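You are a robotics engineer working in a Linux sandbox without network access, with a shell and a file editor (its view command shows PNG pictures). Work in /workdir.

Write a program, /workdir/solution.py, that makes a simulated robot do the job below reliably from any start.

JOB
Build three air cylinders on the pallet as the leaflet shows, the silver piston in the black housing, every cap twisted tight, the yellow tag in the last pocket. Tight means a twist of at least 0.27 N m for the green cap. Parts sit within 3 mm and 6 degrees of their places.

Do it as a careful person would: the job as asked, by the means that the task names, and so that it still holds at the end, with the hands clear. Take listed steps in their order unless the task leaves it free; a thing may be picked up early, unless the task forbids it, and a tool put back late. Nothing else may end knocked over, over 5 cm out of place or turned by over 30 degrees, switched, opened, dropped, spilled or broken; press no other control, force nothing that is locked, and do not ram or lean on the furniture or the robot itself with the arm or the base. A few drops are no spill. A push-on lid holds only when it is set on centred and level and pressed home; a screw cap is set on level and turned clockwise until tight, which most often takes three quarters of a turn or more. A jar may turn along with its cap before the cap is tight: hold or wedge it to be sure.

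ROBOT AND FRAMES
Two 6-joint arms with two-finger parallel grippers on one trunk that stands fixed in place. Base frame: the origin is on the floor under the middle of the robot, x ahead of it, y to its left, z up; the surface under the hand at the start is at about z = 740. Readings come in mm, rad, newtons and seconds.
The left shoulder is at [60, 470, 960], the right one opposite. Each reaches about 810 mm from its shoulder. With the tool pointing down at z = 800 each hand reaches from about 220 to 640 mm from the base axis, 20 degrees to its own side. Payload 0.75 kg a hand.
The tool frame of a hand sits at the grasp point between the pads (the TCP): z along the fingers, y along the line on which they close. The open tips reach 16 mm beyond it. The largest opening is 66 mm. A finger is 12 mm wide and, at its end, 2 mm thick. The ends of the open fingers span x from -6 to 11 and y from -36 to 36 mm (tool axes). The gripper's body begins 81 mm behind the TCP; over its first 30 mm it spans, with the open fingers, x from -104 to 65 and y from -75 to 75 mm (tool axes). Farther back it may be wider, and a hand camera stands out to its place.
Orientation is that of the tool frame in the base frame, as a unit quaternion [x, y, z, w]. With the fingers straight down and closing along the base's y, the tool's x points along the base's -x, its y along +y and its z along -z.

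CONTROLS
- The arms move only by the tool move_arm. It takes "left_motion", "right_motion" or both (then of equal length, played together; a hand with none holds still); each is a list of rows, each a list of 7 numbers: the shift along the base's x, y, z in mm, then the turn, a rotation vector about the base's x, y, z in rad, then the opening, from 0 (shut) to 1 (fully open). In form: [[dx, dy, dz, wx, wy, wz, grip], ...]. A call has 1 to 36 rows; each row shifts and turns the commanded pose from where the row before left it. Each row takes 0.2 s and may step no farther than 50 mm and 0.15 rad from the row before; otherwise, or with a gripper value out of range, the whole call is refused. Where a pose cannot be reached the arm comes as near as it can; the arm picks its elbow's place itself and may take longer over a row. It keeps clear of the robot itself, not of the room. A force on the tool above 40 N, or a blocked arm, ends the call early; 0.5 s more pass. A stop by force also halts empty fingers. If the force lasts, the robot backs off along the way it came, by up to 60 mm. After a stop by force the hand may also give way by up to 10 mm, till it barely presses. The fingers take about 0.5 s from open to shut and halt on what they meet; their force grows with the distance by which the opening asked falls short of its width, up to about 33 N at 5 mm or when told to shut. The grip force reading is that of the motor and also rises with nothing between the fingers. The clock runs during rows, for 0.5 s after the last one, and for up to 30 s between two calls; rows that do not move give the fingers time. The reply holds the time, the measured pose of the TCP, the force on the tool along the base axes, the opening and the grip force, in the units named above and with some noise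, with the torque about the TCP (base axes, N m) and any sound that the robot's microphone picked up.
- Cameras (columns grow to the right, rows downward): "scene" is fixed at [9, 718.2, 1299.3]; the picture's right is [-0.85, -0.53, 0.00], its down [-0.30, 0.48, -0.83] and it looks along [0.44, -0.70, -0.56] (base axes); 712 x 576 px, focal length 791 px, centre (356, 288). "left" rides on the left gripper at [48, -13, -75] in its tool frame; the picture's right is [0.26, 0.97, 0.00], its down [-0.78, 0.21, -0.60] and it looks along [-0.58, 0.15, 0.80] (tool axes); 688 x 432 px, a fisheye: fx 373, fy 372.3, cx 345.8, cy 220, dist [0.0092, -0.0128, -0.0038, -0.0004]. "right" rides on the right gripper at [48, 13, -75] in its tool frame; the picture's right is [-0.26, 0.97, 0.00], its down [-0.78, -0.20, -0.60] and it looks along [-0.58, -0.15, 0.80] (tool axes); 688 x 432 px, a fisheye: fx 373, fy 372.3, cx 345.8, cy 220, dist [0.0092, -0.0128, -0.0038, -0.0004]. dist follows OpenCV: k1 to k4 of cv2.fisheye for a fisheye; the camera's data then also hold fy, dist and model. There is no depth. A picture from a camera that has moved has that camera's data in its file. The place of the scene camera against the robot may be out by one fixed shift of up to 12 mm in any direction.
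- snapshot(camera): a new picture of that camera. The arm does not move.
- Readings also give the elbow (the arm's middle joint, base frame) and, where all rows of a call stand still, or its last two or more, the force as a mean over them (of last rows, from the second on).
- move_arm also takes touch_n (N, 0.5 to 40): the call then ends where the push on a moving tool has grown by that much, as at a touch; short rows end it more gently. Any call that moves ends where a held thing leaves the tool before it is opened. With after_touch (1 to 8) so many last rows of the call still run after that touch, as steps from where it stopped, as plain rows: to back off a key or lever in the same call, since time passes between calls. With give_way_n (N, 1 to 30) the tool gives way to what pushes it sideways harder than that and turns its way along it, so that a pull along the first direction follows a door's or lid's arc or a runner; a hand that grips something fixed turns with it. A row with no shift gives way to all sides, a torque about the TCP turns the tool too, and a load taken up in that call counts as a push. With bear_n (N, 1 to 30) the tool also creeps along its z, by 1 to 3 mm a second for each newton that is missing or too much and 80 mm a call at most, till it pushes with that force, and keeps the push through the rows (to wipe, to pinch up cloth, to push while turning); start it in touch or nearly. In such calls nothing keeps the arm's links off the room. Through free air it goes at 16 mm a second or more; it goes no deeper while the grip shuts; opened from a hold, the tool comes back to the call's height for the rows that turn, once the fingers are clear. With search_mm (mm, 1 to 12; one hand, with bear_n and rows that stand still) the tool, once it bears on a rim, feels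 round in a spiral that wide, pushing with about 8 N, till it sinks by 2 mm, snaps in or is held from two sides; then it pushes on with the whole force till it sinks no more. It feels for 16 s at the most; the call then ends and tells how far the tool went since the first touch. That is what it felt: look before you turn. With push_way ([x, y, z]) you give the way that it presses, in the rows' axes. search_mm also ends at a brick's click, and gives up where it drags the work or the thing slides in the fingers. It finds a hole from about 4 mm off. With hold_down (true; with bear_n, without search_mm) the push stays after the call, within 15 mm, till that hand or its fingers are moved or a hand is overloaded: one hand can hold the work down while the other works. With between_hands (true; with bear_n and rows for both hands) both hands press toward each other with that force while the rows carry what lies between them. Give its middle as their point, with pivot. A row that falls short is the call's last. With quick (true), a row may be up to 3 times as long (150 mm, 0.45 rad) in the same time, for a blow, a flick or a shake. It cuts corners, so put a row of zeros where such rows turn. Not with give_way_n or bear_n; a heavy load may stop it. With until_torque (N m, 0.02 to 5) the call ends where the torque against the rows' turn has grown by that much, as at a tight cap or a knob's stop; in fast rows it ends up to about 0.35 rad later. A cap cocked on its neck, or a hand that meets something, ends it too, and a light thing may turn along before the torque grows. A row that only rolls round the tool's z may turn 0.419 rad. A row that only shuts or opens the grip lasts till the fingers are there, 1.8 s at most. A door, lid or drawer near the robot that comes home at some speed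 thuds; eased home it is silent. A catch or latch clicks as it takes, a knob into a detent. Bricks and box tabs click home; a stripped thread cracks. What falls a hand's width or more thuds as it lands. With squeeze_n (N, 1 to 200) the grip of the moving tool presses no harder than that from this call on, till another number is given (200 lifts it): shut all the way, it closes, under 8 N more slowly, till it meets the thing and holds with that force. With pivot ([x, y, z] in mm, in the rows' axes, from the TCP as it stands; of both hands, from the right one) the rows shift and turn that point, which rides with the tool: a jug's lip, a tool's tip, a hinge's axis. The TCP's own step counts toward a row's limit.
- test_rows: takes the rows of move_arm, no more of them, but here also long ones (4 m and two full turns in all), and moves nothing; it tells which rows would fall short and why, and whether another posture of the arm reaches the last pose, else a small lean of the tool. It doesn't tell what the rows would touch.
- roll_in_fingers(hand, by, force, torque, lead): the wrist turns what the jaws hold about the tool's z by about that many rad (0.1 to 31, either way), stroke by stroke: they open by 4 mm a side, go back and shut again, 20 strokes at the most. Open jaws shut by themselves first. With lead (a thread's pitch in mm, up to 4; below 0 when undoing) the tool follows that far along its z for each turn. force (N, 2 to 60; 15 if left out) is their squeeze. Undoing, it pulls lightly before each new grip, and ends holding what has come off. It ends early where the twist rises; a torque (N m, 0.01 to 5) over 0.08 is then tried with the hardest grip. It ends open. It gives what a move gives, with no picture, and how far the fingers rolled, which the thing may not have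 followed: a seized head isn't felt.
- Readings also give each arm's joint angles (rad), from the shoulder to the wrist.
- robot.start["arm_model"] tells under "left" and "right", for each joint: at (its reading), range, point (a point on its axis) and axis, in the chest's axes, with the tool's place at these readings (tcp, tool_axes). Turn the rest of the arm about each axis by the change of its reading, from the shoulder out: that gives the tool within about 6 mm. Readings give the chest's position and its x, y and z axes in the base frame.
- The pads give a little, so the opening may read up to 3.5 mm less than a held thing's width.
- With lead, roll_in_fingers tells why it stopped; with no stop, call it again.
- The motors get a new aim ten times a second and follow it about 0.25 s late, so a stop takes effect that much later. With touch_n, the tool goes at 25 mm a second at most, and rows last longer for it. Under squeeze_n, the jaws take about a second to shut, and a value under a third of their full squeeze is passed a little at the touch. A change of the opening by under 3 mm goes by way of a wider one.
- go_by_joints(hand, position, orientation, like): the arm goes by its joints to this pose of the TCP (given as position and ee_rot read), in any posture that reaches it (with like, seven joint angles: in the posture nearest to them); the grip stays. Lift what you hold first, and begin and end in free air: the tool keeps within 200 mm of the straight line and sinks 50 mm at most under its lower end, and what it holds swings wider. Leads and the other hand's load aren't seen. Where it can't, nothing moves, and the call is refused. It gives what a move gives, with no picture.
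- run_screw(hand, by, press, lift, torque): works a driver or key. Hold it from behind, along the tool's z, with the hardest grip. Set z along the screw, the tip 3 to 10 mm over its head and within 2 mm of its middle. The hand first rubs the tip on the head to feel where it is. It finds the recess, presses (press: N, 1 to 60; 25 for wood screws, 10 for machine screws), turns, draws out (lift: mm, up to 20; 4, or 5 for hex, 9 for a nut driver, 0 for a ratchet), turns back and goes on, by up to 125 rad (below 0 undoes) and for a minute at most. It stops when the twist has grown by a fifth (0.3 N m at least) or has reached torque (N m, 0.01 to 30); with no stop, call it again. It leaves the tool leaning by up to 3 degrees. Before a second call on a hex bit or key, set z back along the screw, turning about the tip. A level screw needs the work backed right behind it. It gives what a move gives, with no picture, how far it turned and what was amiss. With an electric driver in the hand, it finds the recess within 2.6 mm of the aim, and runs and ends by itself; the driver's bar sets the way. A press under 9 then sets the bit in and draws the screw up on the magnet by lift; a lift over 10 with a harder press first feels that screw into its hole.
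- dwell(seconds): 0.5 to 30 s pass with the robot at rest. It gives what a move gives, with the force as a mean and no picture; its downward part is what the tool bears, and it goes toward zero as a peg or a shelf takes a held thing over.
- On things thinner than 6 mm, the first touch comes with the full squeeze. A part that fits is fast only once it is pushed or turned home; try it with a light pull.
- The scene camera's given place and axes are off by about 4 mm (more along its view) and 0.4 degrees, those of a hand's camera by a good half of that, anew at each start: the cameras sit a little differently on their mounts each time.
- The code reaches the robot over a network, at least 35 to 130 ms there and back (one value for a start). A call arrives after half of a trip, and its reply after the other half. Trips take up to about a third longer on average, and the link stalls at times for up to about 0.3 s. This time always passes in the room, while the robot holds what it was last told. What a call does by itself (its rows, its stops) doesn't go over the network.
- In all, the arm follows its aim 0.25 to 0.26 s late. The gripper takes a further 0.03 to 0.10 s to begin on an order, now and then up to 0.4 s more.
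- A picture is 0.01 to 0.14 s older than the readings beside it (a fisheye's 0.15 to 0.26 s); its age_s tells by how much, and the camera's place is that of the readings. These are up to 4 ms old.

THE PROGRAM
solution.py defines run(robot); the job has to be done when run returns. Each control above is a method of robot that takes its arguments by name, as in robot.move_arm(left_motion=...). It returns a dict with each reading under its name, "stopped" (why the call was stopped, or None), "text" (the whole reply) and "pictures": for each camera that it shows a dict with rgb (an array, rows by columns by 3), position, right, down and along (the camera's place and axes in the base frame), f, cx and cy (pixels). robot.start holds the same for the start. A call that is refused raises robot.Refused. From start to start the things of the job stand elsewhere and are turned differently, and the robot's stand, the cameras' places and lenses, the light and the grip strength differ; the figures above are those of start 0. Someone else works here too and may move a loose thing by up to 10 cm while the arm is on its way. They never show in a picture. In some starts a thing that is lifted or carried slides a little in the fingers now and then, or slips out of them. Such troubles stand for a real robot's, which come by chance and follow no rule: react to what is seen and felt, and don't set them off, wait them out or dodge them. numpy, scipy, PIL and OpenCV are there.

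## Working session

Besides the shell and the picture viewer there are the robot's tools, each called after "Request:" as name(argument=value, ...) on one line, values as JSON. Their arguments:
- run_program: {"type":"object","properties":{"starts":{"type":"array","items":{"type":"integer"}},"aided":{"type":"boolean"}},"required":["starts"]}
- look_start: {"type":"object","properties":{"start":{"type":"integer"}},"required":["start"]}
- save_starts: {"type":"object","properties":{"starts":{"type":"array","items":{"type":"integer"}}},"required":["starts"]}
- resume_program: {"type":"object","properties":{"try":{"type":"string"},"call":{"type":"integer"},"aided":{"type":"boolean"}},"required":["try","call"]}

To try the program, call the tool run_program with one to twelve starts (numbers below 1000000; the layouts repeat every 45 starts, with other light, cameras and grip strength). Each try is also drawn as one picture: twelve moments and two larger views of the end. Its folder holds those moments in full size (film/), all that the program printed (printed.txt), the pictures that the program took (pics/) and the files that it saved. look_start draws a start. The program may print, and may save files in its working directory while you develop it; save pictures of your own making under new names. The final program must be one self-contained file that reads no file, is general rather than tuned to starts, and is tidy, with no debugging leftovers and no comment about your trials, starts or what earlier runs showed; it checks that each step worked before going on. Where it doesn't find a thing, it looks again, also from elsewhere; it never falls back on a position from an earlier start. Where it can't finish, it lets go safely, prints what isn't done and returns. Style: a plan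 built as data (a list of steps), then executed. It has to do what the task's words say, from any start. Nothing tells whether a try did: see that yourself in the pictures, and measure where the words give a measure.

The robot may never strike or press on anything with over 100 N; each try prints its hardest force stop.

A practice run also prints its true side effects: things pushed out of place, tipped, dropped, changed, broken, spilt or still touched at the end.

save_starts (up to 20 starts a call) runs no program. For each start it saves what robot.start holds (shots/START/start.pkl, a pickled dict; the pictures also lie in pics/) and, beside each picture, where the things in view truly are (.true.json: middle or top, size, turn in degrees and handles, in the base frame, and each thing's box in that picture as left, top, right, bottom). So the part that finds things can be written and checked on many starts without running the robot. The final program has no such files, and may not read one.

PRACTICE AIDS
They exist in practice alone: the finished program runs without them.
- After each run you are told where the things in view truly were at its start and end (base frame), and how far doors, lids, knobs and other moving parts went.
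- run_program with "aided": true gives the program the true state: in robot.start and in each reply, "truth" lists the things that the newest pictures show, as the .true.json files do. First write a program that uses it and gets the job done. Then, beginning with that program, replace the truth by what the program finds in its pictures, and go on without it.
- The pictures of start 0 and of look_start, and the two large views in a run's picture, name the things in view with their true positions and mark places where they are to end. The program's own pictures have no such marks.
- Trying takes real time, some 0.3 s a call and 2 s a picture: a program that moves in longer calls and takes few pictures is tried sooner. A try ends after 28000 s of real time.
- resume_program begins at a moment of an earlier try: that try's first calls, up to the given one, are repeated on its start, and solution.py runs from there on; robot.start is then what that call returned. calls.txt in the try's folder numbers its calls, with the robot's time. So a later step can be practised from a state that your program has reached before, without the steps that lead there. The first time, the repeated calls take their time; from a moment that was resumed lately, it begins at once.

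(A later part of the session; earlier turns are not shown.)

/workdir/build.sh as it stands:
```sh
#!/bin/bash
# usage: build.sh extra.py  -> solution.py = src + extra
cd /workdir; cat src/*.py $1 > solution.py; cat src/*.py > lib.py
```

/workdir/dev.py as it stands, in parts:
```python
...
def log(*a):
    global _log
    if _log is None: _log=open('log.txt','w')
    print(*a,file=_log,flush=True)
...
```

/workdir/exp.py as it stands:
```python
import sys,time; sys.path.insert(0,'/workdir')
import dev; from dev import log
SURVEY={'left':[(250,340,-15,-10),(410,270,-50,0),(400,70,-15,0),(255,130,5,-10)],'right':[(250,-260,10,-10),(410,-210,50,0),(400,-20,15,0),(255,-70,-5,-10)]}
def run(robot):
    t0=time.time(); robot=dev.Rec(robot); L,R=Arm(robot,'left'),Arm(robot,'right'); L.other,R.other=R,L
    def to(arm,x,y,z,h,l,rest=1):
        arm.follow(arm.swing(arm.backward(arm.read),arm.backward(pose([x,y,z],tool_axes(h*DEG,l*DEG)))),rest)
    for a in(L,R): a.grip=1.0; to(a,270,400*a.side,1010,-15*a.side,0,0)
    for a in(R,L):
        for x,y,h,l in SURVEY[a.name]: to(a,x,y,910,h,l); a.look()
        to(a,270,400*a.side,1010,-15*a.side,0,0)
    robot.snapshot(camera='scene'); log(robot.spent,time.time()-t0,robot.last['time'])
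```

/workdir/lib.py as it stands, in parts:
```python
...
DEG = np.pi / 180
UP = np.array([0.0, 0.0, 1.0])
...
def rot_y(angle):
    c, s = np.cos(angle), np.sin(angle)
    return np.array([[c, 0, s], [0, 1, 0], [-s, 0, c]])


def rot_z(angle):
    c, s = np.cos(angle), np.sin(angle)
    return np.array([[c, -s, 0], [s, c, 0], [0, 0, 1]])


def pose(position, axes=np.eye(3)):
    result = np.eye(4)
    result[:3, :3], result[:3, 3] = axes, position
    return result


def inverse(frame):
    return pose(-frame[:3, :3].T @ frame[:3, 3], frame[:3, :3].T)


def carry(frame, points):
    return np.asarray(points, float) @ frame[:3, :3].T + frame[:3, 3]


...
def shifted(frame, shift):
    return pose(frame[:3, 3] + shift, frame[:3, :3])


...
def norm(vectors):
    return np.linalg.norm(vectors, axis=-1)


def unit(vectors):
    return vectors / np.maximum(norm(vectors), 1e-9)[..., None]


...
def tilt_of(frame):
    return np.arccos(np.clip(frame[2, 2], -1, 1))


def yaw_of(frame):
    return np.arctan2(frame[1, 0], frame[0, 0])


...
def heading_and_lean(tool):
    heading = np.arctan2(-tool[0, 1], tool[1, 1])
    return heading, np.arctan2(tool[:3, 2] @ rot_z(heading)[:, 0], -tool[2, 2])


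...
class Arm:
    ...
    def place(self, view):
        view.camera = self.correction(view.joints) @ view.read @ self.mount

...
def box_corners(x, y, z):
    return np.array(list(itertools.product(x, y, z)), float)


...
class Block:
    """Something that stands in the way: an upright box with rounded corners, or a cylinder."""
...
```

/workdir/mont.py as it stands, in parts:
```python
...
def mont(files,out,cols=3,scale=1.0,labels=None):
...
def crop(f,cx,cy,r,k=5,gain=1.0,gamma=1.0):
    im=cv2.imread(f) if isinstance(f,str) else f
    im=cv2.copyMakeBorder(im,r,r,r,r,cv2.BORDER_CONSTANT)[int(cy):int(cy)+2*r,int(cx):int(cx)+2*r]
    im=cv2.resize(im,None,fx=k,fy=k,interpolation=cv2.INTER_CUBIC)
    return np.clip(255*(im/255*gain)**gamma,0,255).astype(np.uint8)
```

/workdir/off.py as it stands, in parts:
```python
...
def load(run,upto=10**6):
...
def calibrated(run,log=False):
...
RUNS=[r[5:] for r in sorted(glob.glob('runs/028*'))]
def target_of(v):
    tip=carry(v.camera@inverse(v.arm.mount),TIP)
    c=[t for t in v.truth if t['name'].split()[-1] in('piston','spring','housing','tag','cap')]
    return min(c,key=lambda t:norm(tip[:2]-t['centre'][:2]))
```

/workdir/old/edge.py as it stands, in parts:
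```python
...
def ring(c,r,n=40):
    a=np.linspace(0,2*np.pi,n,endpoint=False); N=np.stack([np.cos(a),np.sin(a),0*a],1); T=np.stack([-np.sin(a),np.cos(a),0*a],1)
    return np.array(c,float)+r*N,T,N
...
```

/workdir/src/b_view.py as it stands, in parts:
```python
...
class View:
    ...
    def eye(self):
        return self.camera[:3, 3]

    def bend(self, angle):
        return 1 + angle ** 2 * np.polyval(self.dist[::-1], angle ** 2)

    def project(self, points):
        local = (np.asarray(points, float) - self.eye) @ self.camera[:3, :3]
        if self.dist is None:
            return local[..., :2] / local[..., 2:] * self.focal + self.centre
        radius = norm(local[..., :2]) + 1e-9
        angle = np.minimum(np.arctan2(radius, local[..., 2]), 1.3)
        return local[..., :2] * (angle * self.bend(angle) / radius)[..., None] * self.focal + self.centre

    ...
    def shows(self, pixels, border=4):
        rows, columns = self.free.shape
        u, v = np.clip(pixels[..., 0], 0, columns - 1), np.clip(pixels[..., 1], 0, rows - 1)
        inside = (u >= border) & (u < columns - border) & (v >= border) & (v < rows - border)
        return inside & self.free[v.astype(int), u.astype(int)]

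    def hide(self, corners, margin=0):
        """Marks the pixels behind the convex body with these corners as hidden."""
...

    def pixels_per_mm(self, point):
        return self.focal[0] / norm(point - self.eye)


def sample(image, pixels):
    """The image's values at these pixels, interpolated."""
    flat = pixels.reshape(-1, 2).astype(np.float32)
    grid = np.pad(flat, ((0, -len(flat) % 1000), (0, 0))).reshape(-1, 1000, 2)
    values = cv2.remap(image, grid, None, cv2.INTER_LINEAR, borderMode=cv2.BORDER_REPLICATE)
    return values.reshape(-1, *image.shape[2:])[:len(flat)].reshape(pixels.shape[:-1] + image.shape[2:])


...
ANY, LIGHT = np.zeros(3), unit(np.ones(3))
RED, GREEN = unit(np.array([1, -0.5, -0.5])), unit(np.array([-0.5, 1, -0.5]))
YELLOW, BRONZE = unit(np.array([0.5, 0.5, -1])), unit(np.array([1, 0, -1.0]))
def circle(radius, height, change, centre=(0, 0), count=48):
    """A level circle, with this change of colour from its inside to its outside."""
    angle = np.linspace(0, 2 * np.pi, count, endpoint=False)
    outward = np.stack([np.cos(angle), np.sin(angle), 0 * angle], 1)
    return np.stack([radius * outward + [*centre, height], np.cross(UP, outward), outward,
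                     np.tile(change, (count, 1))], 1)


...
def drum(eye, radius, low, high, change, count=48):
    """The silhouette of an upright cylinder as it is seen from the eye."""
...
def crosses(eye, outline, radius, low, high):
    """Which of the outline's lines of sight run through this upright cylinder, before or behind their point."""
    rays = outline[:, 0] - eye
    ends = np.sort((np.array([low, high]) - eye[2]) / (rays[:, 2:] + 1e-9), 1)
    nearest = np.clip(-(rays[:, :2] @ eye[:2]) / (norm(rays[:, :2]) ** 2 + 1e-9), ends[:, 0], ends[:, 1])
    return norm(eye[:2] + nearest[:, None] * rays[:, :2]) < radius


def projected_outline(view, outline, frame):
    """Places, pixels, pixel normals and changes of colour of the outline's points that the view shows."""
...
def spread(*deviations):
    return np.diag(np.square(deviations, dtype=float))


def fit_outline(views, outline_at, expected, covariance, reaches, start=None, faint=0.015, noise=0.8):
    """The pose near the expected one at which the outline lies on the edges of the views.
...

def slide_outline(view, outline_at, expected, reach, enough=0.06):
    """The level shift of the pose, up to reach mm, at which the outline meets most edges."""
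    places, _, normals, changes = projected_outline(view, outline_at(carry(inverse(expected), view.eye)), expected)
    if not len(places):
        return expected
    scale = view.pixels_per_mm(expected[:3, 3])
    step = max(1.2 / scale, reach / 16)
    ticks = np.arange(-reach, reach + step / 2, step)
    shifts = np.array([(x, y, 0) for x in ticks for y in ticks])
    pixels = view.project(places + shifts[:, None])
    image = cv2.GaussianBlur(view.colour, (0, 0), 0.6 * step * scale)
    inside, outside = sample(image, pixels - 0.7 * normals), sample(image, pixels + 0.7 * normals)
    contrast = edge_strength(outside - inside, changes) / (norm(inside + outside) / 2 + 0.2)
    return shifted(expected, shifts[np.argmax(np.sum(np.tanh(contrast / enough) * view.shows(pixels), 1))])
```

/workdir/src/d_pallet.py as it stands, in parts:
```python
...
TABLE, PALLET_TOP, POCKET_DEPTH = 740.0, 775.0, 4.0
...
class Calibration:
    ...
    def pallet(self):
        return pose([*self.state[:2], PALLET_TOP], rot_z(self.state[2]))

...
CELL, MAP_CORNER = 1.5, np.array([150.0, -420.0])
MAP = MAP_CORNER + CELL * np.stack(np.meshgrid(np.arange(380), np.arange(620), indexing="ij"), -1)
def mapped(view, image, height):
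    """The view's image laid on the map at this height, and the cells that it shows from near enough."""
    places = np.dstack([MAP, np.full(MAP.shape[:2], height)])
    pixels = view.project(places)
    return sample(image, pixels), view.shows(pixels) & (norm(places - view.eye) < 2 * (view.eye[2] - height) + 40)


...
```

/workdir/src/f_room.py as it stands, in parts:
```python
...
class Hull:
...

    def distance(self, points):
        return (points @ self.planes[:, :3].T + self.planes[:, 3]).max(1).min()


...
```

```bash
cd /workdir && python - <<'E'
p='src/b_view.py'; s=open(p).read()
i=s.index('def slide_outline')
s=s[:i]+'''def outline_scores(view, outline_at, frame, shifts):
    """For each shift of the frame, how well the view's edges run along the outline (1 at best, 0 by chance).

    Also gives the share of the outline that the view shows.
    """
    outline = outline_at(carry(inverse(frame), view.eye))
    _, pixels, normals, changes = projected_outline(view, outline, frame)
    if not len(pixels):
        return np.zeros(len(shifts)), 0.0
    pixels = pixels + (view.project(frame[:3, 3] + shifts) - view.project(frame[:3, 3]))[:, None]
    slope = []
    for image in view.slopes:
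        colours = sample(image, pixels)
        slope.append(np.einsum("spc,pc->sp", colours, np.where(changes.any(1)[:, None], changes, LIGHT)))
    across = slope[0] * normals[:, 0] + slope[1] * normals[:, 1]
    along = slope[0] * normals[:, 1] - slope[1] * normals[:, 0]
    sense = np.where(changes.any(1), across, abs(across))
    scores = (sense * abs(across) - along ** 2 * np.where(changes.any(1), 0, 1)) / (across ** 2 + along ** 2 + 1e-4)
    return scores.mean(1), len(normals) / len(outline)


@dataclass(frozen=True)
class Colour:
    """Ranges of the logs of red and of blue over green, and of the brightness against the table's."""
    red: tuple = (-9, 9)
    blue: tuple = (-9, 9)
    light: tuple = (0, 9)

    def covers(self, colours):
        tints = np.log((colours + 0.02) / (colours[..., 1:2] + 0.02))
        values = np.stack([tints[..., 0], tints[..., 2], colours.mean(-1)], -1)
        low, high = np.transpose([self.red, self.blue, self.light])
        return np.all((values > low) & (values < high), -1)

'''
s=s.replace('''    def bend(self, angle):''','''    @functools.cached_property
    def slopes(self):
        """The change of colour from column to column and from row to row, against the brightness there."""
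        return [np.float32(np.gradient(self.colour, axis=axis) / (norm(self.colour) + 0.2)[..., None]) for axis in (1, 0)]

    def bend(self, angle):''')
open(p,'w').write(s)
E
cat > src/e_parts.py <<'E'

# ---------------------------------------------------------------------------- the parts
# A part's frame has its origin in the middle of its foot and its z along its axis.

RADIUS, HOUSING_HEIGHT, TUBE_HEIGHT, CAP_HEIGHT, CAP_PLATE = 19.9, 25.0, 23.0, 8.0, 3.6
THIRD = 120 * DEG
REDDISH, GREENISH = Colour(red=(0.6, 9)), Colour(red=(-9, -0.5), blue=(-9, -0.15))
YELLOWISH, BRONZED = Colour(red=(-0.1, 0.35), blue=(-9, -0.6)), Colour(red=(0.08, 0.9), blue=(-1.6, -0.06))
BLACK, GREY = Colour(red=(-0.45, 0.2), light=(0, 0.33)), Colour((-0.28, 0.05), (-0.08, 0.26), (0.3, 9))
TEAL = Colour((-0.7, -0.3), (0.04, 0.35), (0.3, 0.8))


def housing_outline(eye, bore, shine, contrast):
    """The rim's inner edge, the tube's top and, if it stands out, the silhouette."""
    edges = [circle(16.9, HOUSING_HEIGHT, shine), circle(12.35, TUBE_HEIGHT, -shine, count=36),
             circle(bore, TUBE_HEIGHT, shine, count=36)] if eye[2] > HOUSING_HEIGHT + 0.4 * norm(eye[:2]) else []
    return np.concatenate(edges + [drum(eye, RADIUS, 0, HOUSING_HEIGHT, contrast, 60 if contrast.any() else 30)])


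def piston_outline(eye, radius, contrast):
    """The silhouette; on a piston that hardly stands out, also the seal, the rod's end and its hole."""
    head, rod = drum(eye, radius, 0, 3, contrast, 36), drum(eye, 3.6, 3, 21, contrast, 16)
    if contrast.any():
        return np.concatenate([head[~crosses(eye, head, 4.1, 3, 21)], rod[~crosses(eye, rod, radius + 0.5, 0, 3)]])
    if eye[2] < 3:
        rod = rod[~crosses(eye, rod, radius + 0.5, 0, 3)]
    else:
        head = head[~crosses(eye, head, 4.1, 3, 21)]
    seal = np.concatenate([circle(radius, 0.8, LIGHT, count=30), circle(radius, 2.2, LIGHT, count=30)])
    faces = seal[:, 2] @ unit(eye) > 0.3
    seal[:, 2] = np.sign(seal[:, 0, 2:] - 1.5) * UP
    return np.concatenate([head, rod, seal[faces]] + [circle(1.5, 21, LIGHT, count=8)] * int(unit(eye)[2] > 0.6))


def spring_outline(eye, turns=4.6, radius=6.9):
    """Both edges of the wire."""
    angle = np.linspace(0, 2 * np.pi * turns, 64)
    pitch = 15.8 / angle[-1]
    wire = np.stack([radius * np.cos(angle), radius * np.sin(angle), 0.6 + pitch * angle], 1)
    along = unit(np.stack([-wire[:, 1], wire[:, 0], 0 * angle + pitch], 1))
    across = unit(np.cross(along, eye - wire))
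    return np.concatenate([np.stack([wire + 0.7 * side * across, along, side * across, 0 * wire - BRONZE], 1)
                           for side in (1, -1)])


def cap_outline(eye):
    return drum(eye, RADIUS - 0.1, CAP_HEIGHT - CAP_PLATE, CAP_HEIGHT, -GREEN, 72)


def tag_outline(eye):
    rings = [circle(radius + 0.45 * side, 18, side * YELLOW, count=24) for radius in (9.6, 13.8) for side in (1, -1)]
    return np.concatenate([drum(eye, RADIUS, 0, 18, -YELLOW, 60)] + rings * int(eye[2] > 40))


@dataclass(frozen=True)
class Kind:
    """A kind of part. Its profile lists radius and height of the rims on which it can rest."""
    name: str
    colour: Colour
    outline: callable
    profile: tuple
    lying_tilt: float = None
    phases: int = 1

    @property
    def height(self):
        return self.profile[-1][1]

    @property
    def radius(self):
        return max(radius for radius, _ in self.profile)

    def middle(self, frame):
        return carry(frame, UP * self.height / 2)

    def depth_under(self, axes):
        """How far the part reaches below its origin when it is turned this way."""
        return max(radius * norm(axes[2, :2]) - height * axes[2, 2] for radius, height in self.profile)

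    def resting(self, axes, place, level):
        """The part's frame when it rests on the level with its middle over the place."""
        return pose([*(place[:2] - axes[:2, 2] * self.height / 2), level + self.depth_under(axes)], axes)

    def attitudes(self):
        """The ways in which it may stand or lie."""
        spins = [rot_z(2 * np.pi * k / self.phases) for k in range(self.phases)]
        if self.lying_tilt is None:
            return spins
        headings = np.arange(0, 180 if self.lying_tilt == 90 * DEG else 360, 15) * DEG
        return spins + [rot_z(heading) @ rot_y(self.lying_tilt) @ spin for heading in headings for spin in spins]


def housing(name, colour, bore, shine, contrast):
    return Kind(name, colour, functools.partial(housing_outline, bore=bore, shine=shine, contrast=contrast),
                ((RADIUS, 0), (RADIUS, HOUSING_HEIGHT)))


def piston(name, colour, radius, contrast):
    return Kind(name, colour, functools.partial(piston_outline, radius=radius, contrast=contrast),
                ((radius, 0), (radius, 3), (3.6, 21)), np.pi / 2 + np.arctan2(radius - 3.6, 18))


RED_HOUSING = housing("red housing", REDDISH, 10.5, np.array([1.0, 0, 0]), -RED)
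BLACK_HOUSING = housing("black housing", BLACK, 8.5, LIGHT, LIGHT)
SILVER_HOUSING = housing("silver housing", GREY, 10.5, LIGHT, ANY)
BLACK_PISTON, SILVER_PISTON = piston("black piston", BLACK, 9.5, LIGHT), piston("silver piston", GREY, 7.5, ANY)
SPRING = Kind("spring", BRONZED, spring_outline, ((7.5, 0), (7.5, 17)), 90 * DEG, phases=6)
CAP = Kind("green cap", GREENISH, cap_outline, ((16.4, 0), (RADIUS, CAP_HEIGHT - CAP_PLATE), (RADIUS, CAP_HEIGHT)))
TAG = Kind("yellow tag", YELLOWISH, tag_outline, ((RADIUS, 0), (RADIUS, 18)))


def best_frame(views, kind, frames, reach):
    """Of these frames, each shifted by up to reach mm, the one that the views bear out best, and its score."""
    step = max(reach / 9, 1.2 / max(view.pixels_per_mm(frames[0][:3, 3]) for view in views))
    ticks = step * np.arange(-np.ceil(reach / step), np.ceil(reach / step) + 1)
    shifts = np.array([(x, y, 0) for x in ticks for y in ticks])
    best = -1.0, frames[0]
    for frame in frames:
        total, weight = 0, 0.3
        for view in views:
            scores, share = outline_scores(view, kind.outline, frame, shifts)
            if len(views) > 1:
                scores = cv2.blur(cv2.dilate(scores.reshape(len(ticks), -1), np.ones((4, 4))), (2, 2)).ravel()
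            total, weight = total + scores * share ** 2, weight + share ** 2
        if total.max() / weight > best[0]:
            best = total.max() / weight, shifted(frame, shifts[np.argmax(total)])
    return best
E
./build.sh exp.py; cat >> off.py <<'E'
KINDS={k.name:k for k in(RED_HOUSING,BLACK_HOUSING,SILVER_HOUSING,BLACK_PISTON,SILVER_PISTON,CAP)}; KINDS['bronze spring']=SPRING; KINDS['yellow data tag']=TAG
def closeups():
    for run in RUNS:
        cal,V,T=calibrated(run)
        for v in V[14:]:
            t=target_of(v); c=np.array(t['centre'],float)
            if v.shows(v.project(c),25): yield run,v,t,c,KINDS[t['name']],(761 if 'cap' in t['name'] else 754 if c[2]>758 else 740)
def draw(v,kind,frame,r=45,k=4):
    c=v.project(kind.middle(frame)).astype(int); im=crop(v.rgb[...,::-1].copy(),*c,r,k)
    for p in projected_outline(v,kind.outline(carry(inverse(frame),v.eye)),frame)[1]:
        cv2.circle(im,tuple(np.int32(((p-c+r+0.5)*k-0.5)*16)),12,(0,255,0),-1,cv2.LINE_AA,4)
    return im
E
cat > t.py <<'E'
from off import *
import time
F=[]
for run,v,t,c,kind,level in closeups():
    t0=time.time(); fr=[kind.resting(a,c,level) for a in kind.attitudes()]; n=kind.phases
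    su,fu=best_frame([v],kind,fr[:n],8); sl,fl=best_frame([v],kind,fr[n:],8) if len(fr)>n else (0,None)
    f=fu if su>sl else fl
    fit=fit_outline([v],kind.outline,f,spread(2,2,1.5,.01,.01,.3),(3,2.5,2))
    F.append((run,v.n,t,su,sl,fit,kind.middle(fit.frame)-c,time.time()-t0))
pickle.dump(F,open('v/fits.pkl','wb'))
for name in KINDS:
  for ly in(0,1):
    G=[f for f in F if f[2]['name']==name and (f[2]['tilt']>45)==ly]
    if G:
        a=np.array([[f[3],f[4],f[3]-f[4],f[5].share,*f[6],f[7]] for f in G]); print('%-15s'%name,ly,len(G),'up',np.percentile(a[:,0],[0,50]),'ly',np.percentile(a[:,1],[0,50]),'d',np.percentile(a[:,2],[0,100]),'share',np.percentile(a[:,3],[0,50]),'err',a[:,4:7].std(0),'%.1f %.1fs'%(a[:,6].mean(),a[:,7].mean()))
E
python t.py
```

```text
red housing     0 12 up [0.72 0.74] ly [0. 0.] d [0.72 0.75] share [0.89 0.9 ] err [2.1  1.53 0.32] -0.6 0.1s
black housing   0 10 up [0.69 0.72] ly [0. 0.] d [0.69 0.74] share [0.77 0.88] err [2.25 1.3  0.34] -0.8 0.1s
silver housing  0 10 up [0.62 0.67] ly [0. 0.] d [0.62 0.69] share [0.65 0.77] err [1.93 1.42 0.39] 0.1 0.1s
black piston    0 19 up [0.72 0.76] ly [0.38 0.47] d [0.19 0.36] share [0.86 0.92] err [2.43 1.98 0.29] 0.8 0.2s
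black piston    1 5 up [0.48 0.5 ] ly [0.48 0.7 ] d [-0.22  0.  ] share [0.35 0.78] err [2.06 3.21 1.21] 0.5 0.2s
silver piston   0 12 up [0.37 0.42] ly [0.24 0.26] d [-0.03  0.22] share [0.4  0.56] err [1.93 1.93 1.39] 0.0 0.3s
silver piston   1 4 up [0.12 0.24] ly [0.32 0.42] d [-0.27 -0.11] share [0.34 0.45] err [5.26 5.84 0.1 ] -0.2 0.3s
green cap       0 36 up [0.65 0.74] ly [0. 0.] d [0.65 0.75] share [0.91 0.97] err [2.   1.97 0.34] -0.4 0.1s
bronze spring   0 29 up [0.22 0.28] ly [0.08 0.12] d [-0.07  0.28] share [0.23 0.3 ] err [2.55 2.26 0.37] 0.1 0.8s
bronze spring   1 10 up [0.08 0.11] ly [0.18 0.22] d [-0.23 -0.06] share [0.2 0.3] err [2.43 2.75 0.23] 0.8 0.8s
yellow data tag 0 11 up [0.58 0.63] ly [0. 0.] d [0.58 0.74] share [0.63 0.66] err [2.21 1.24 0.24] -2.2 0.1s
```

```bash
cd /workdir && cat > t.py <<'E'
from off import *
import dataclasses
D=[x for x in closeups()]; F=pickle.load(open('v/fits.pkl','rb'))
def helix(eye,turns,radius,hand,z0,h):
    angle = np.linspace(0, 2 * np.pi * turns, 64); pitch = h / angle[-1]
    wire = np.stack([radius * np.cos(angle), hand*radius * np.sin(angle), z0 + pitch * angle], 1)
    along = unit(np.stack([-hand*wire[:, 1], hand*wire[:, 0], 0 * angle + pitch], 1)); across = unit(np.cross(along, eye - wire))
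    return np.concatenate([np.stack([wire + 0.7 * side * across, along, side * across, 0 * wire - BRONZE], 1) for side in (1, -1)])
S=[(d,f) for d,f in zip(D,F) if d[4] is SPRING]; S=[s for s in S if s[0][2]['tilt']>45][:6]+[s for s in S if s[0][2]['tilt']<45 and abs(heading_and_lean(s[0][1].read)[1])<0.1][:5]
for hand,turns,radius,h in [(1,4.6,6.9,15.8),(-1,4.6,6.9,15.8),(1,4,6.9,15.8),(1,5,6.9,15.8),(1,4.3,6.9,15.8),(1,4.5,6.6,15.8),(1,4.5,6.9,17),(1,5,6.9,17),(1,4.5,6.9,15)]:
    k=dataclasses.replace(SPRING,outline=functools.partial(helix,turns=turns,radius=radius,hand=hand,z0=8.5-h/2,h=h),phases=8); out=[]
    for (run,v,t,c,kind,level),f in S:
        c=kind.middle(f[5].frame); A=k.attitudes(); A=A[8:] if t['tilt']>45 else A[:8]
        s,fr=best_frame([v],k,[k.resting(a,c,level) for a in A],2.5); fit=fit_outline([v],k.outline,fr,spread(2,2,2,.02,.02,.3),(2.5,2,2)); out.append(outline_scores(v,k.outline,fit.frame,np.zeros((1,3)))[0][0])
    print(hand,turns,radius,h,np.array(out),'%.3f'%np.mean(out))
# tag rings
prof=[]
for (run,v,t,c,kind,level),f in zip(D,F):
    if kind is TAG:
        fit=fit_outline([v],lambda e: drum(e,RADIUS,0,18,-YELLOW,60),f[5].frame,spread(2,2,2,.003,.003,.01),(3,2.5,2))
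        prof.append([sample(v.colour,v.project(carry(fit.frame,circle(r,18,ANY)[:,0]))).mean() for r in np.arange(4,16,.33)])
print(np.c_[np.arange(4,16,.33),np.mean(prof,0)].T)
E
python t.py
```

```text
1 4.6 6.9 15.8 [0.37 0.27 0.32 0.36 0.29 0.32 0.42 0.49 0.45 0.44 0.45] 0.383
-1 4.6 6.9 15.8 [0.31 0.32 0.19 0.38 0.23 0.21 0.43 0.46 0.45 0.44 0.44] 0.352
1 4 6.9 15.8 [0.48 0.66 0.47 0.54 0.46 0.4  0.42 0.5  0.44 0.46 0.42] 0.478
1 5 6.9 15.8 [0.23 0.15 0.24 0.13 0.17 0.22 0.41 0.5  0.47 0.45 0.44] 0.310
1 4.3 6.9 15.8 [0.46 0.53 0.36 0.49 0.43 0.38 0.41 0.51 0.44 0.45 0.41] 0.442
1 4.5 6.6 15.8 [0.43 0.42 0.37 0.44 0.35 0.37 0.43 0.52 0.46 0.47 0.46] 0.430
1 4.5 6.9 17 [0.49 0.52 0.36 0.5  0.45 0.4  0.39 0.48 0.43 0.43 0.41] 0.441
1 5 6.9 17 [0.29 0.24 0.29 0.28 0.26 0.25 0.4  0.48 0.46 0.43 0.42] 0.345
1 4.5 6.9 15 [0.31 0.28 0.28 0.33 0.26 0.29 0.42 0.5  0.44 0.46 0.45] 0.366
[[ 4.    4.33  4.66  4.99  5.32  5.65  5.98  6.31  6.64  6.97  7.3   7.63  7.96  8.29  8.62  8.95  9.28  9.61  9.94 10.27 10.6  10.93 11.26 11.59 11.92 12.25 12.58 12.91 13.24 13.57 13.9  14.23
  14.56 14.89 15.22 15.55 15.88]
 [ 0.78  0.76  0.68  0.57  0.45  0.4   0.46  0.58  0.69  0.76  0.78  0.79  0.79  0.77  0.71  0.6   0.47  0.41  0.44  0.55  0.66  0.74  0.78  0.79  0.79  0.78  0.73  0.63  0.5   0.41  0.42  0.51
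   0.63  0.72  0.77  0.78  0.78]]
```

```bash
cd /workdir && sed -i 's/^for hand,turns,radius,h in .*/for hand,turns,radius,h in [(1,4,6.6,15.8),(1,4,6.3,15.8),(1,3.8,6.6,15.8),(1,4,6.6,15),(1,4,6.6,16.5),(1,4.2,6.6,16.5),(1,3.5,6.6,14)]:/; /^# tag/,$d' t.py && cat >> t.py <<'E'
k=dataclasses.replace(SPRING,outline=functools.partial(helix,turns=4,radius=6.6,hand=1,z0=.6,h=15.8),phases=8); ims=[]
for (run,v,t,c,kind,level),f in S[:8]:
        c=kind.middle(f[5].frame); A=k.attitudes(); A=A[8:] if t['tilt']>45 else A[:8]
        s,fr=best_frame([v],k,[k.resting(a,c,level) for a in A],2.5); fit=fit_outline([v],k.outline,fr,spread(2,2,2,.02,.02,.3),(2.5,2,2)); ims.append(draw(v,k,fit.frame,36,3.5))
for (run,v,t,c,kind,level),f in zip(D,F):
    if kind is SILVER_PISTON: ims.append(draw(v,kind,f[5].frame,36,3.5))
mont(ims,'v/a.png',6)
E
python t.py
```

```text
1 4 6.6 15.8 [0.52 0.71 0.54 0.6  0.5  0.47 0.46 0.49 0.47 0.47 0.46] 0.515
1 4 6.3 15.8 [0.55 0.73 0.54 0.64 0.5  0.48 0.44 0.5  0.47 0.44 0.46] 0.523
1 3.8 6.6 15.8 [0.58 0.67 0.49 0.62 0.48 0.47 0.44 0.51 0.44 0.45 0.46] 0.510
1 4 6.6 15 [0.51 0.6  0.5  0.54 0.48 0.39 0.48 0.51 0.48 0.48 0.48] 0.496
1 4 6.6 16.5 [0.52 0.69 0.5  0.59 0.49 0.47 0.43 0.47 0.46 0.46 0.45] 0.504
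1 4.2 6.6 16.5 [0.53 0.6  0.52 0.59 0.49 0.45 0.43 0.51 0.45 0.44 0.45] 0.497
1 3.5 6.6 14 [0.61 0.72 0.53 0.62 0.49 0.5  0.48 0.53 0.46 0.46 0.49] 0.537
```

View /workdir/v/a.png

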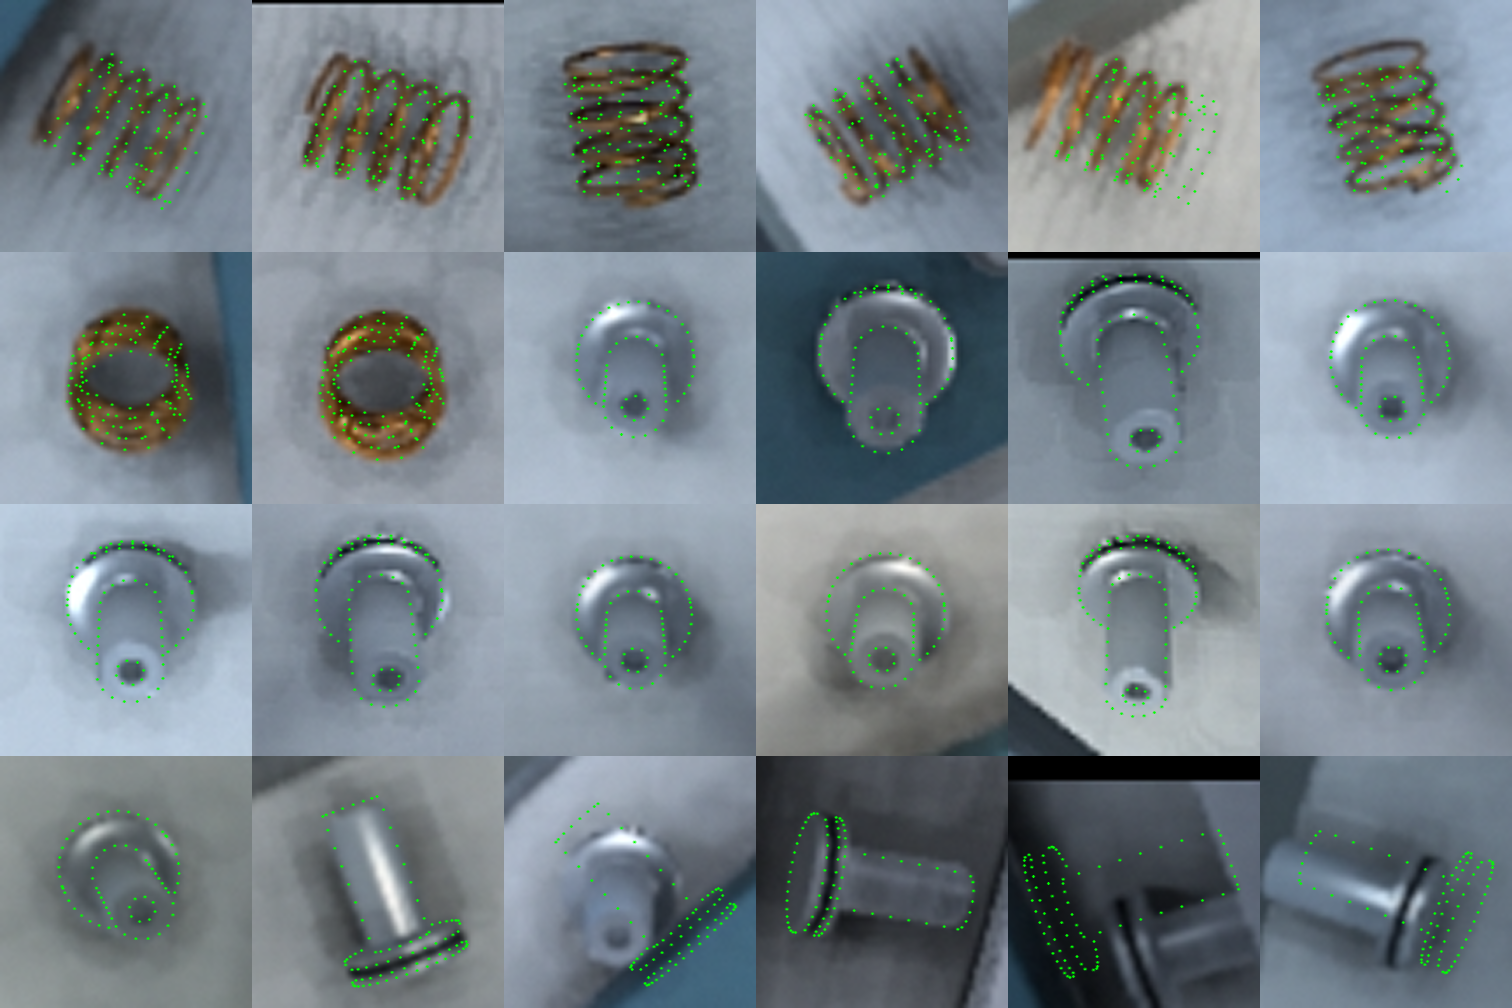

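```bash
cd /workdir && python - <<'E'
p='src/e_parts.py'; s=open(p).read()
i=s.index('def spring_outline'); j=s.index('def cap_outline')
s=s[:i]+'''def spring_wire():
    """Points of the wire, and its direction there: four turns between two closed ends."""
    angle = np.linspace(-1, 5, 90) * 2 * np.pi
    wire = np.stack([6.55 * np.cos(angle), 6.55 * np.sin(angle), np.clip(0.7 + 3.9 * angle / 2 / np.pi, 0.7, 16.3)], 1)
    return wire, unit(np.gradient(wire, axis=0))


def spring_outline(eye):
    wire, along = spring_wire()
    across = unit(np.cross(along, eye - wire)) * np.resize([1, -1], (len(wire), 1))
    return np.concatenate([np.stack([wire + 0.75 * side * across, along, side * across, 0 * wire - BRONZE], 1)
                           for side in (1, -1)])


'''+s[j:]
s=s.replace(" * np.resize([1, -1], (len(wire), 1))","")
s=s.replace("circle(radius + 0.45 * side, 18, side * YELLOW, count=24) for radius in (9.6, 13.8)","circle(radius + 0.65 * side, 18, side * YELLOW, count=24) for radius in (9.7, 13.7)")
s=s.replace('''@dataclass(frozen=True)
class Kind:
    """A kind of part. Its profile lists radius and height of the rims on which it can rest."""
    name: str
    colour: Colour
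''','''def ring(radius, height, count=16):
    return circle(radius, height, ANY, count=count)[:, 0]


@dataclass(frozen=True, eq=False)
class Kind:
    """A kind of part. It shows its colour at the skin's points and can rest on the rims (radius, height) of its profile."""
    name: str
    colour: Colour
    skin: np.ndarray
''')
s=s.replace("Kind(name, colour, functools.partial(housing_outline,","Kind(name, colour, ring(18.4, 24), functools.partial(housing_outline,")
s=s.replace("Kind(name, colour, functools.partial(piston_outline,","Kind(name, colour, np.r_[ring(radius - 2, 3, 8), ring(1, 10, 4), ring(1, 16, 4)], functools.partial(piston_outline,")
s=s.replace('BRONZED, spring_outline','BRONZED, spring_wire()[0][::3], spring_outline').replace('GREENISH, cap_outline','GREENISH, ring(9, CAP_HEIGHT), cap_outline').replace('YELLOWISH, tag_outline','YELLOWISH, ring(17, 18), tag_outline')
s=s.replace('''            if len(views) > 1:
                scores''','''            pixels = view.project(carry(frame, kind.skin))
            pixels = pixels[view.shows(pixels)] + view.drift(frame[:3, 3], shifts)
            if pixels.size:
                scores *= np.minimum(kind.colour.covers(sample(view.colour, pixels)).mean(1) / 0.8, 1)
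            if len(views) > 1:
                scores''')
s=s.replace("step = max(reach / 9,","step = max(reach / 16,")
open(p,'w').write(s)
p='src/b_view.py'; s=open(p).read()
s=s.replace("pixels + (view.project(frame[:3, 3] + shifts) - view.project(frame[:3, 3]))[:, None]","pixels + view.drift(frame[:3, 3], shifts)")
s=s.replace('''    def pixels_per_mm(''','''    def drift(self, point, shifts):
        """By how many pixels things near the point move with each of the shifts."""
        return (self.project(point + shifts) - self.project(point))[:, None]

    def pixels_per_mm(''')
open(p,'w').write(s)
E
cat > src/g_survey.py <<'E'

# ---------------------------------------------------------------------------- making out the bench

LEAFLET_LEAN, LEAFLET_LENGTH = 26.8 * DEG, 297.0
PALLET_HALF, HOLDER_TOP, PEG_TOP = (86.0, 64.0), 754.0, 761.0


def find_leaflet(views, pallet):
    """The frame of the leaflet's board, x across it and y up it: the plane on which its print looks alike in all views."""
    prints = []
    for view in views:
        grey = np.log(view.colour.mean(2) + 0.05)
        detail = cv2.GaussianBlur(grey, (0, 0), 3) - cv2.GaussianBlur(grey, (0, 0), 9)
        prints.append(np.tanh(detail / 0.1) * cv2.erode(np.uint8(view.free), np.ones((21, 21))))
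    board = np.mgrid[-240:241:8, 20:170:8, 0:1].reshape(3, -1).T

    def frame(distance, yaw):
        return pose([pallet[0, 3] + distance, pallet[1, 3], TABLE],
                    rot_z(yaw) @ rot_y(LEAFLET_LEAN - np.pi / 2) @ rot_z(-np.pi / 2))

    def likeness(guess):
        pixels = [view.project(carry(frame(*guess), board)) for view in views]
        seen = np.array([sample(image, at) * view.shows(at) for view, image, at in zip(views, prints, pixels)])
        return np.sum(seen.sum(0) ** 2 - (seen ** 2).sum(0))

    distance, yaw = max(itertools.product(np.arange(60, 300, 8), np.arange(-20, 21, 4) * DEG), key=likeness)
    return frame(*max(itertools.product(distance + np.arange(-6, 7, 2), yaw + np.arange(-3, 4) * DEG), key=likeness))


def colour_map(views, colours, height):
    """For each cell, the share of the views in which it has one of these colours."""
    votes, count = 0, 0
    for view in views:
        covered, shown = mapped(view, np.float32(sum(colour.covers(view.colour) for colour in colours) > 0), height)
        votes, count = votes + covered * shown, count + shown
    return votes / np.maximum(count, 1)


def disc(radius):
    return cv2.getStructuringElement(cv2.MORPH_ELLIPSE, (int(2 * radius / CELL) | 1,) * 2)


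def find_holders(views):
    """The two teal holders, each with the top of its pegs."""
    teal = cv2.morphologyEx(np.uint8(colour_map(views, [TEAL, GREENISH], HOLDER_TOP) > 0.45), cv2.MORPH_CLOSE, disc(8))
    teal = cv2.morphologyEx(teal, cv2.MORPH_OPEN, disc(12))
    holders = []
    for contour in cv2.findContours(teal, cv2.RETR_EXTERNAL, cv2.CHAIN_APPROX_NONE)[0]:
        centre, size, angle = cv2.minAreaRect(np.float32(MAP[contour[:, 0, 1], contour[:, 0, 0]]))
        if 35 < min(size) < 80 and max(size) > 90:
            holders.append(Block(np.array(centre), HOLDER_TOP, half=np.array(size) / 2, yaw=angle * DEG))
    return holders


def find_cloth(views):
    """Blocks that cover any red thing that is larger than a housing."""
    red = cv2.morphologyEx(np.uint8(colour_map(views, [REDDISH], 770) > 0.4), cv2.MORPH_CLOSE, disc(8))
    red = cv2.morphologyEx(red, cv2.MORPH_OPEN, disc(32))
    inward = CELL * cv2.distanceTransform(red, cv2.DIST_L2, 5)[::20, ::20]
    return [Block(place, TABLE + min(80, 40 + depth), 22) for place, depth in zip(MAP[::20, ::20][inward > 0], inward[inward > 0])]


def likely_places(views, kind, heights, count):
    """Places on the map where edges of all directions meet the kind's colour, the likeliest first."""
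    blur = (0, 0), (0.5 * kind.radius + 2) / CELL
    total, weight = 0, 0.5
    for view in views:
        colours, shown = mapped(view, view.colour, heights + kind.height / 2)
        slope = np.dstack(np.gradient(np.log(colours[..., 2 if kind is SPRING else 1] + 0.05)))
        slope = slope / (norm(slope) + 0.04)[..., None] * cv2.erode(np.uint8(shown), np.ones((3, 3)))[..., None]
        slope = slope[..., 0] + 1j * slope[..., 1]
        edges, straight = cv2.GaussianBlur(abs(slope) ** 2, *blur), slope ** 2
        knots = edges - np.hypot(cv2.GaussianBlur(straight.real, *blur), cv2.GaussianBlur(straight.imag, *blur))
        total = total + knots * cv2.GaussianBlur(np.float32(kind.colour.covers(colours) & shown), *blur)
        weight = weight + cv2.GaussianBlur(np.float32(shown), *blur) ** 2
    cue = total / weight
    peaks = (cue == cv2.dilate(cue, disc(kind.radius))) & (cue > 0.01)
    return MAP[peaks][np.argsort(-cue[peaks])][:count], -np.sort(-cue[peaks])[:count]
E
sed -i 's/    places = np.dstack(\[MAP, np.full(MAP.shape\[:2\], height)\])/    places = np.dstack([MAP, np.zeros(MAP.shape[:2]) + height])/' src/d_pallet.py
./build.sh exp.py; cat > t.py <<'E'
from off import *
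import time
for run in RUNS+[r[5:] for r in sorted(glob.glob('runs/027*'))]:
    cal,V,T=calibrated(run); V=V[:14]; t0=time.time()
    lf=find_leaflet(V,cal.pallet); t1=time.time()
    tl=[t for t in T if t['name']=='leaflet']; y=yaw_of(lf)/DEG
    out='%s leaflet x%.0f yaw%.0f'%(run[4:],lf[0,3],y)
    if tl: f=pose(tl[0]['centre'],rot_z(tl[0]['yaw']*DEG)); out+=' (%.0f %.0f)'%(carry(inverse(f),lf[:3,3])[1],tl[0]['yaw'])
    for v in V: v.hide(carry(lf,box_corners((-320,320),(0,297),(0,1))),2)
    H=find_holders(V); th=[t for t in T if 'holder' in t['name']]
    print(out,'%.1fs'%(t1-t0),[(*np.int32(np.sort(2*h.half)).tolist(),int(min(norm(h.centre-t['centre'][:2]) for t in th))) for h in H],len(find_cloth(V)))
E
python t.py
```

```text
start1 leaflet x638 yaw-88 (-94 -88) 3.8s [(59, 201, 3), (50, 297, 1)] 73
start10 leaflet x610 yaw-86 (-94 -87) 4.1s [(57, 201, 2), (54, 245, 25)] 62
start16 leaflet x573 yaw-89 (-97 -90) 3.1s [(69, 200, 2), (52, 294, 2)] 25
start20 leaflet x633 yaw-85 (-94 -86) 4.4s [(60, 204, 5), (49, 295, 2)] 57
start26 leaflet x676 yaw-90 (-97 -90) 4.1s [(56, 207, 2), (50, 298, 1)] 62
start29 leaflet x638 yaw-89 (-93 -90) 4.1s [(65, 198, 3), (50, 298, 2)] 43
start35 leaflet x638 yaw-92 (-95 -93) 4.4s [(67, 200, 4), (51, 297, 4)] 50
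start38 leaflet x648 yaw-86 (-98 -87) 2.8s [(60, 201, 1), (51, 297, 5)] 64
start4 leaflet x572 yaw-91 (-98 -93) 2.9s [(64, 201, 2), (51, 270, 12)] 27
start42 leaflet x642 yaw-95 (-96 -96) 4.3s [(50, 168, 67), (58, 197, 2), (49, 116, 88)] 77
start43 leaflet x622 yaw-100 (-95 -100) 3.1s [(56, 204, 4), (49, 295, 1)] 73
start5 leaflet x646 yaw-95 (-93 -96) 2.6s [(57, 202, 1), (51, 297, 6)] 70
start0 leaflet x544 yaw-89 (-100 -90) 2.5s [(67, 206, 8), (53, 274, 9)] 23
start12 leaflet x612 yaw-95 2.1s [(57, 182, 9), (49, 296, 1)] 59
start19 leaflet x625 yaw-85 2.5s [(68, 202, 5), (53, 297, 4)] 27
start2 leaflet x586 yaw-95 2.3s [(57, 210, 6), (54, 295, 2)] 67
start25 leaflet x649 yaw-89 2.7s [(61, 207, 3), (54, 299, 3), (55, 213, 268)] 48
start27 leaflet x708 yaw-105 2.3s [(61, 217, 7), (67, 226, 40)] 16
start4 leaflet x571 yaw-92 (-99 -93) 2.6s [(51, 129, 81), (65, 202, 3), (55, 102, 78)] 10
start5 leaflet x647 yaw-95 2.3s [(60, 208, 4), (52, 297, 6)] 60
start6 leaflet x618 yaw-89 (-94 -90) 1.7s [(52, 160, 67), (59, 204, 3)] 66
start9 leaflet x668 yaw-104 2.0s [(57, 207, 6), (51, 265, 21)] 49
```

```bash
cd /workdir && sed -i 's/HOLDER_TOP) > 0.45), cv2.MORPH_CLOSE, disc(8))/HOLDER_TOP) > 0.45), cv2.MORPH_CLOSE, disc(18))/' src/g_survey.py && python - <<'E'
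p='src/f_room.py'; s=open(p).read()
i=s.index('    def distance(self, points):\n        beyond')
s=s[:i]+'''    def aside(self, points):
        """How far each point lies beside it."""
        beyond = abs((points[..., :2] - self.centre[:2]) @ rot_z(self.yaw)[:2, :2]) - self.half
        return norm(np.maximum(beyond, 0)) + np.minimum(beyond.max(-1), 0) - self.radius

    def distance(self, points):
        aside, above = self.aside(points), points[:, 2] - self.top
        return (np.hypot(np.maximum(aside, 0), np.maximum(above, 0)) + np.minimum(np.maximum(aside, above), 0)).min()
'''
open(p,'w').write(s)
p='src/g_survey.py'; s=open(p).read()
s=s.replace("def likely_places(views, kind, heights, count):","def likely_places(views, kind, heights, allowed, count):").replace("    cue = total / weight\n","    cue = allowed * total / weight\n")
open(p,'w').write(s)
E
./build.sh exp.py; cat > t.py <<'E'
from off import *
import time,sys
res=[]
for run in RUNS[int(sys.argv[1])::2]:
    cal,V,T=calibrated(run); V=V[:14]; t0=time.time()
    T=[t for t in T if any(o['name']==t['name'] and o['centre']==t['centre'] for v in V for o in v.truth)]
    lf=find_leaflet(V,cal.pallet)
    for v in V: v.hide(carry(lf,box_corners((-320,320),(0,297),(0,1))),2)
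    H=find_holders(V); C=find_cloth(V); pal=Block(cal.pallet[:3,3],775,half=PALLET_HALF,yaw=yaw_of(cal.pallet))
    for v in V: v.hide(carry(cal.pallet,box_corners((-86,86),(-64,64),(-6,0))),1)
    heights=np.full(MAP.shape[:2],740.)
    for h in H: heights[h.aside(MAP)<0]=754
    allowed=(pal.aside(MAP)>0)&((MAP-lf[:2,3])@lf[:2,1]<0)&(MAP[...,0]>180)
    for name,kind in KINDS.items():
        t0=time.time(); P,cue=likely_places(V,kind,heights,allowed,12); tp=[t for t in T if t['name']==name]; t1=time.time()
        for rank,(p,c) in enumerate(zip(P,cue)):
            near=min([h.aside(p) for h in H]); levels=[740]*int(near>-8)+[761 if kind is CAP else 754]*int(near<3)
            vs=[v for v in V if v.shows(v.project(np.r_[p,750]),8) and norm(np.r_[p,750]-v.eye)<2*(v.eye[2]-750)]; vs=sorted(vs,key=lambda v:norm(np.r_[p,750]-v.eye))[:4]
            if not vs or c<0.15*cue[0]: continue
            s,f=best_frame(vs,kind,[kind.resting(a,p,l) for a in kind.attitudes() for l in levels],kind.radius/3+4)
            m=kind.middle(f); o=min(T,key=lambda t:norm(m-t['centre'])); d=norm(m-o['centre'])
            res.append((run,name,rank,c,s,o['name'] if d<12 else None,d,tilt_of(f)/DEG,o.get('tilt'),m,len(vs),id(o)))
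        for t in tp:
            if not any(r[-1]==id(t) and r[1]==name and r[5] for r in res if r[0]==run): print('MISSED',run,t['name'],t['centre'],t['tilt'])
        if run==RUNS[0]: print(name,'%.1f %.1f'%(t1-t0,time.time()-t1))
pickle.dump(res,open('v/res%s.pkl'%sys.argv[1],'wb'))
E
cat > t2.py <<'E'
from off import *
res=pickle.load(open('v/res0.pkl','rb'))+pickle.load(open('v/res1.pkl','rb'))
for name in KINDS:
    T=[r for r in res if r[1]==name and r[5]==name]; F=[r for r in res if r[1]==name and r[5] is None]; O=[r for r in res if r[1]==name and r[5] not in(None,name)]
    print('%-15s'%name,len(T),'rank',max(r[2] for r in T),'cue %.3f'%min(r[3] for r in T),'true',np.sort([r[4] for r in T])[:4],'false',np.sort([r[4] for r in F])[::-1][:4],'other',np.sort([r[4] for r in O])[::-1][:2],'err %.1f %.1f'%(np.median([r[6] for r in T]),max(r[6] for r in T)),'tilt wrong',sum((r[7]>45)!=(r[8]>45) for r in T))
E
export OMP_NUM_THREADS=1 OPENBLAS_NUM_THREADS=1; python t.py 0 & python t.py 1; wait; python t2.py
```

```text
red housing 1.6 0.6
black housing 1.5 0.3
silver housing 1.6 0.8
black piston 1.5 2.5
silver piston 1.4 10.0
green cap 2.2 0.2
bronze spring 2.0 13.2
yellow data tag 2.4 0.1
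red housing     12 rank 0 cue 0.333 true [0.76 0.78 0.82 0.83] false [0.17 0.16 0.16 0.15] other [] err 3.1 5.6 tilt wrong 0
black housing   12 rank 0 cue 0.353 true [0.81 0.83 0.83 0.83] false [0.3  0.17 0.07 0.07] other [0.05 0.04] err 3.4 7.4 tilt wrong 0
silver housing  12 rank 0 cue 0.318 true [0.76 0.77 0.77 0.77] false [0.17 0.17 0.17 0.16] other [0.18 0.17] err 2.9 5.1 tilt wrong 0
black piston    24 rank 3 cue 0.140 true [0.59 0.63 0.74 0.76] false [0.55 0.53 0.53 0.47] other [0.65 0.6 ] err 3.0 8.6 tilt wrong 0
silver piston   12 rank 4 cue 0.221 true [0.22 0.24 0.25 0.42] false [0.35 0.34 0.33 0.33] other [0.32 0.3 ] err 4.2 11.6 tilt wrong 3
green cap       36 rank 2 cue 0.149 true [0.63 0.76 0.82 0.85] false [] other [] err 3.5 5.8 tilt wrong 0
bronze spring   36 rank 3 cue 0.083 true [0.06 0.07 0.08 0.1 ] false [0.14 0.12 0.12 0.12] other [0.14 0.13] err 3.5 8.7 tilt wrong 0
yellow data tag 12 rank 0 cue 0.203 true [0.54 0.56 0.59 0.59] false [] other [] err 2.8 6.4 tilt wrong 0
```

```bash
cd /workdir && cat > t3.py <<'E'
from off import *
res=pickle.load(open('v/res0.pkl','rb'))+pickle.load(open('v/res1.pkl','rb'))
sel=sorted([r for r in res if r[1]=='silver piston' and r[5]==r[1]],key=lambda r:r[4])[:3]+sorted([r for r in res if r[1]=='silver piston' and r[5] is None],key=lambda r:-r[4])[:5]+sorted([r for r in res if r[1]=='black piston' and r[5] is None],key=lambda r:-r[4])[:4]
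cols=[]
for r in sel:
    cal,V,T=calibrated(r[0]); p=r[9]; vs=sorted([v for v in V[:14] if v.shows(v.project(p),8)],key=lambda v:norm(p-v.eye))[:4]; print(r[0][4:],r[1],'%.2f'%r[4],r[5],p,r[7],r[8],r[10])
    ims=[crop(v.rgb[...,::-1].copy(),*v.project(p),26,2.5) for v in vs]; cols.append(ims+[ims[0]*0]*(4-len(ims)))
mont([c[i] for i in range(4) for c in cols],'v/a.png',12)
E
python t3.py
```

```text
start20 silver piston 0.22 silver piston [542.34 109.5  745.74] 102.22512267573575 0 4
start1 silver piston 0.24 silver piston [ 563.45 -231.23  745.74] 102.22512267573575 0 4
start42 silver piston 0.25 silver piston [ 376.38 -311.36  745.74] 102.22512267573575 0 2
start10 silver piston 0.35 None [304.91 134.72 745.74] 102.22512267573575 0 2
start5 silver piston 0.34 None [ 423.51 -210.15  745.74] 102.22512267573575 102 4
start1 silver piston 0.33 None [453.28 506.06 745.74] 102.22512267573575 None 1
start42 silver piston 0.33 None [492.46 501.   745.74] 102.22512267573575 None 1
start42 silver piston 0.32 None [447.85 508.5  745.74] 102.22512267573575 None 1
start4 black piston 0.55 None [209.73  19.85 746.69] 108.14799406268865 0 2
start5 black piston 0.53 None [315.09 -67.5  746.69] 108.14799406268865 0 2
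start16 black piston 0.53 None [ 563.74 -421.24  746.69] 108.14799406268865 0 1
start42 black piston 0.47 None [ 311.21 -198.71  746.69] 108.14799406268865 0 3
```

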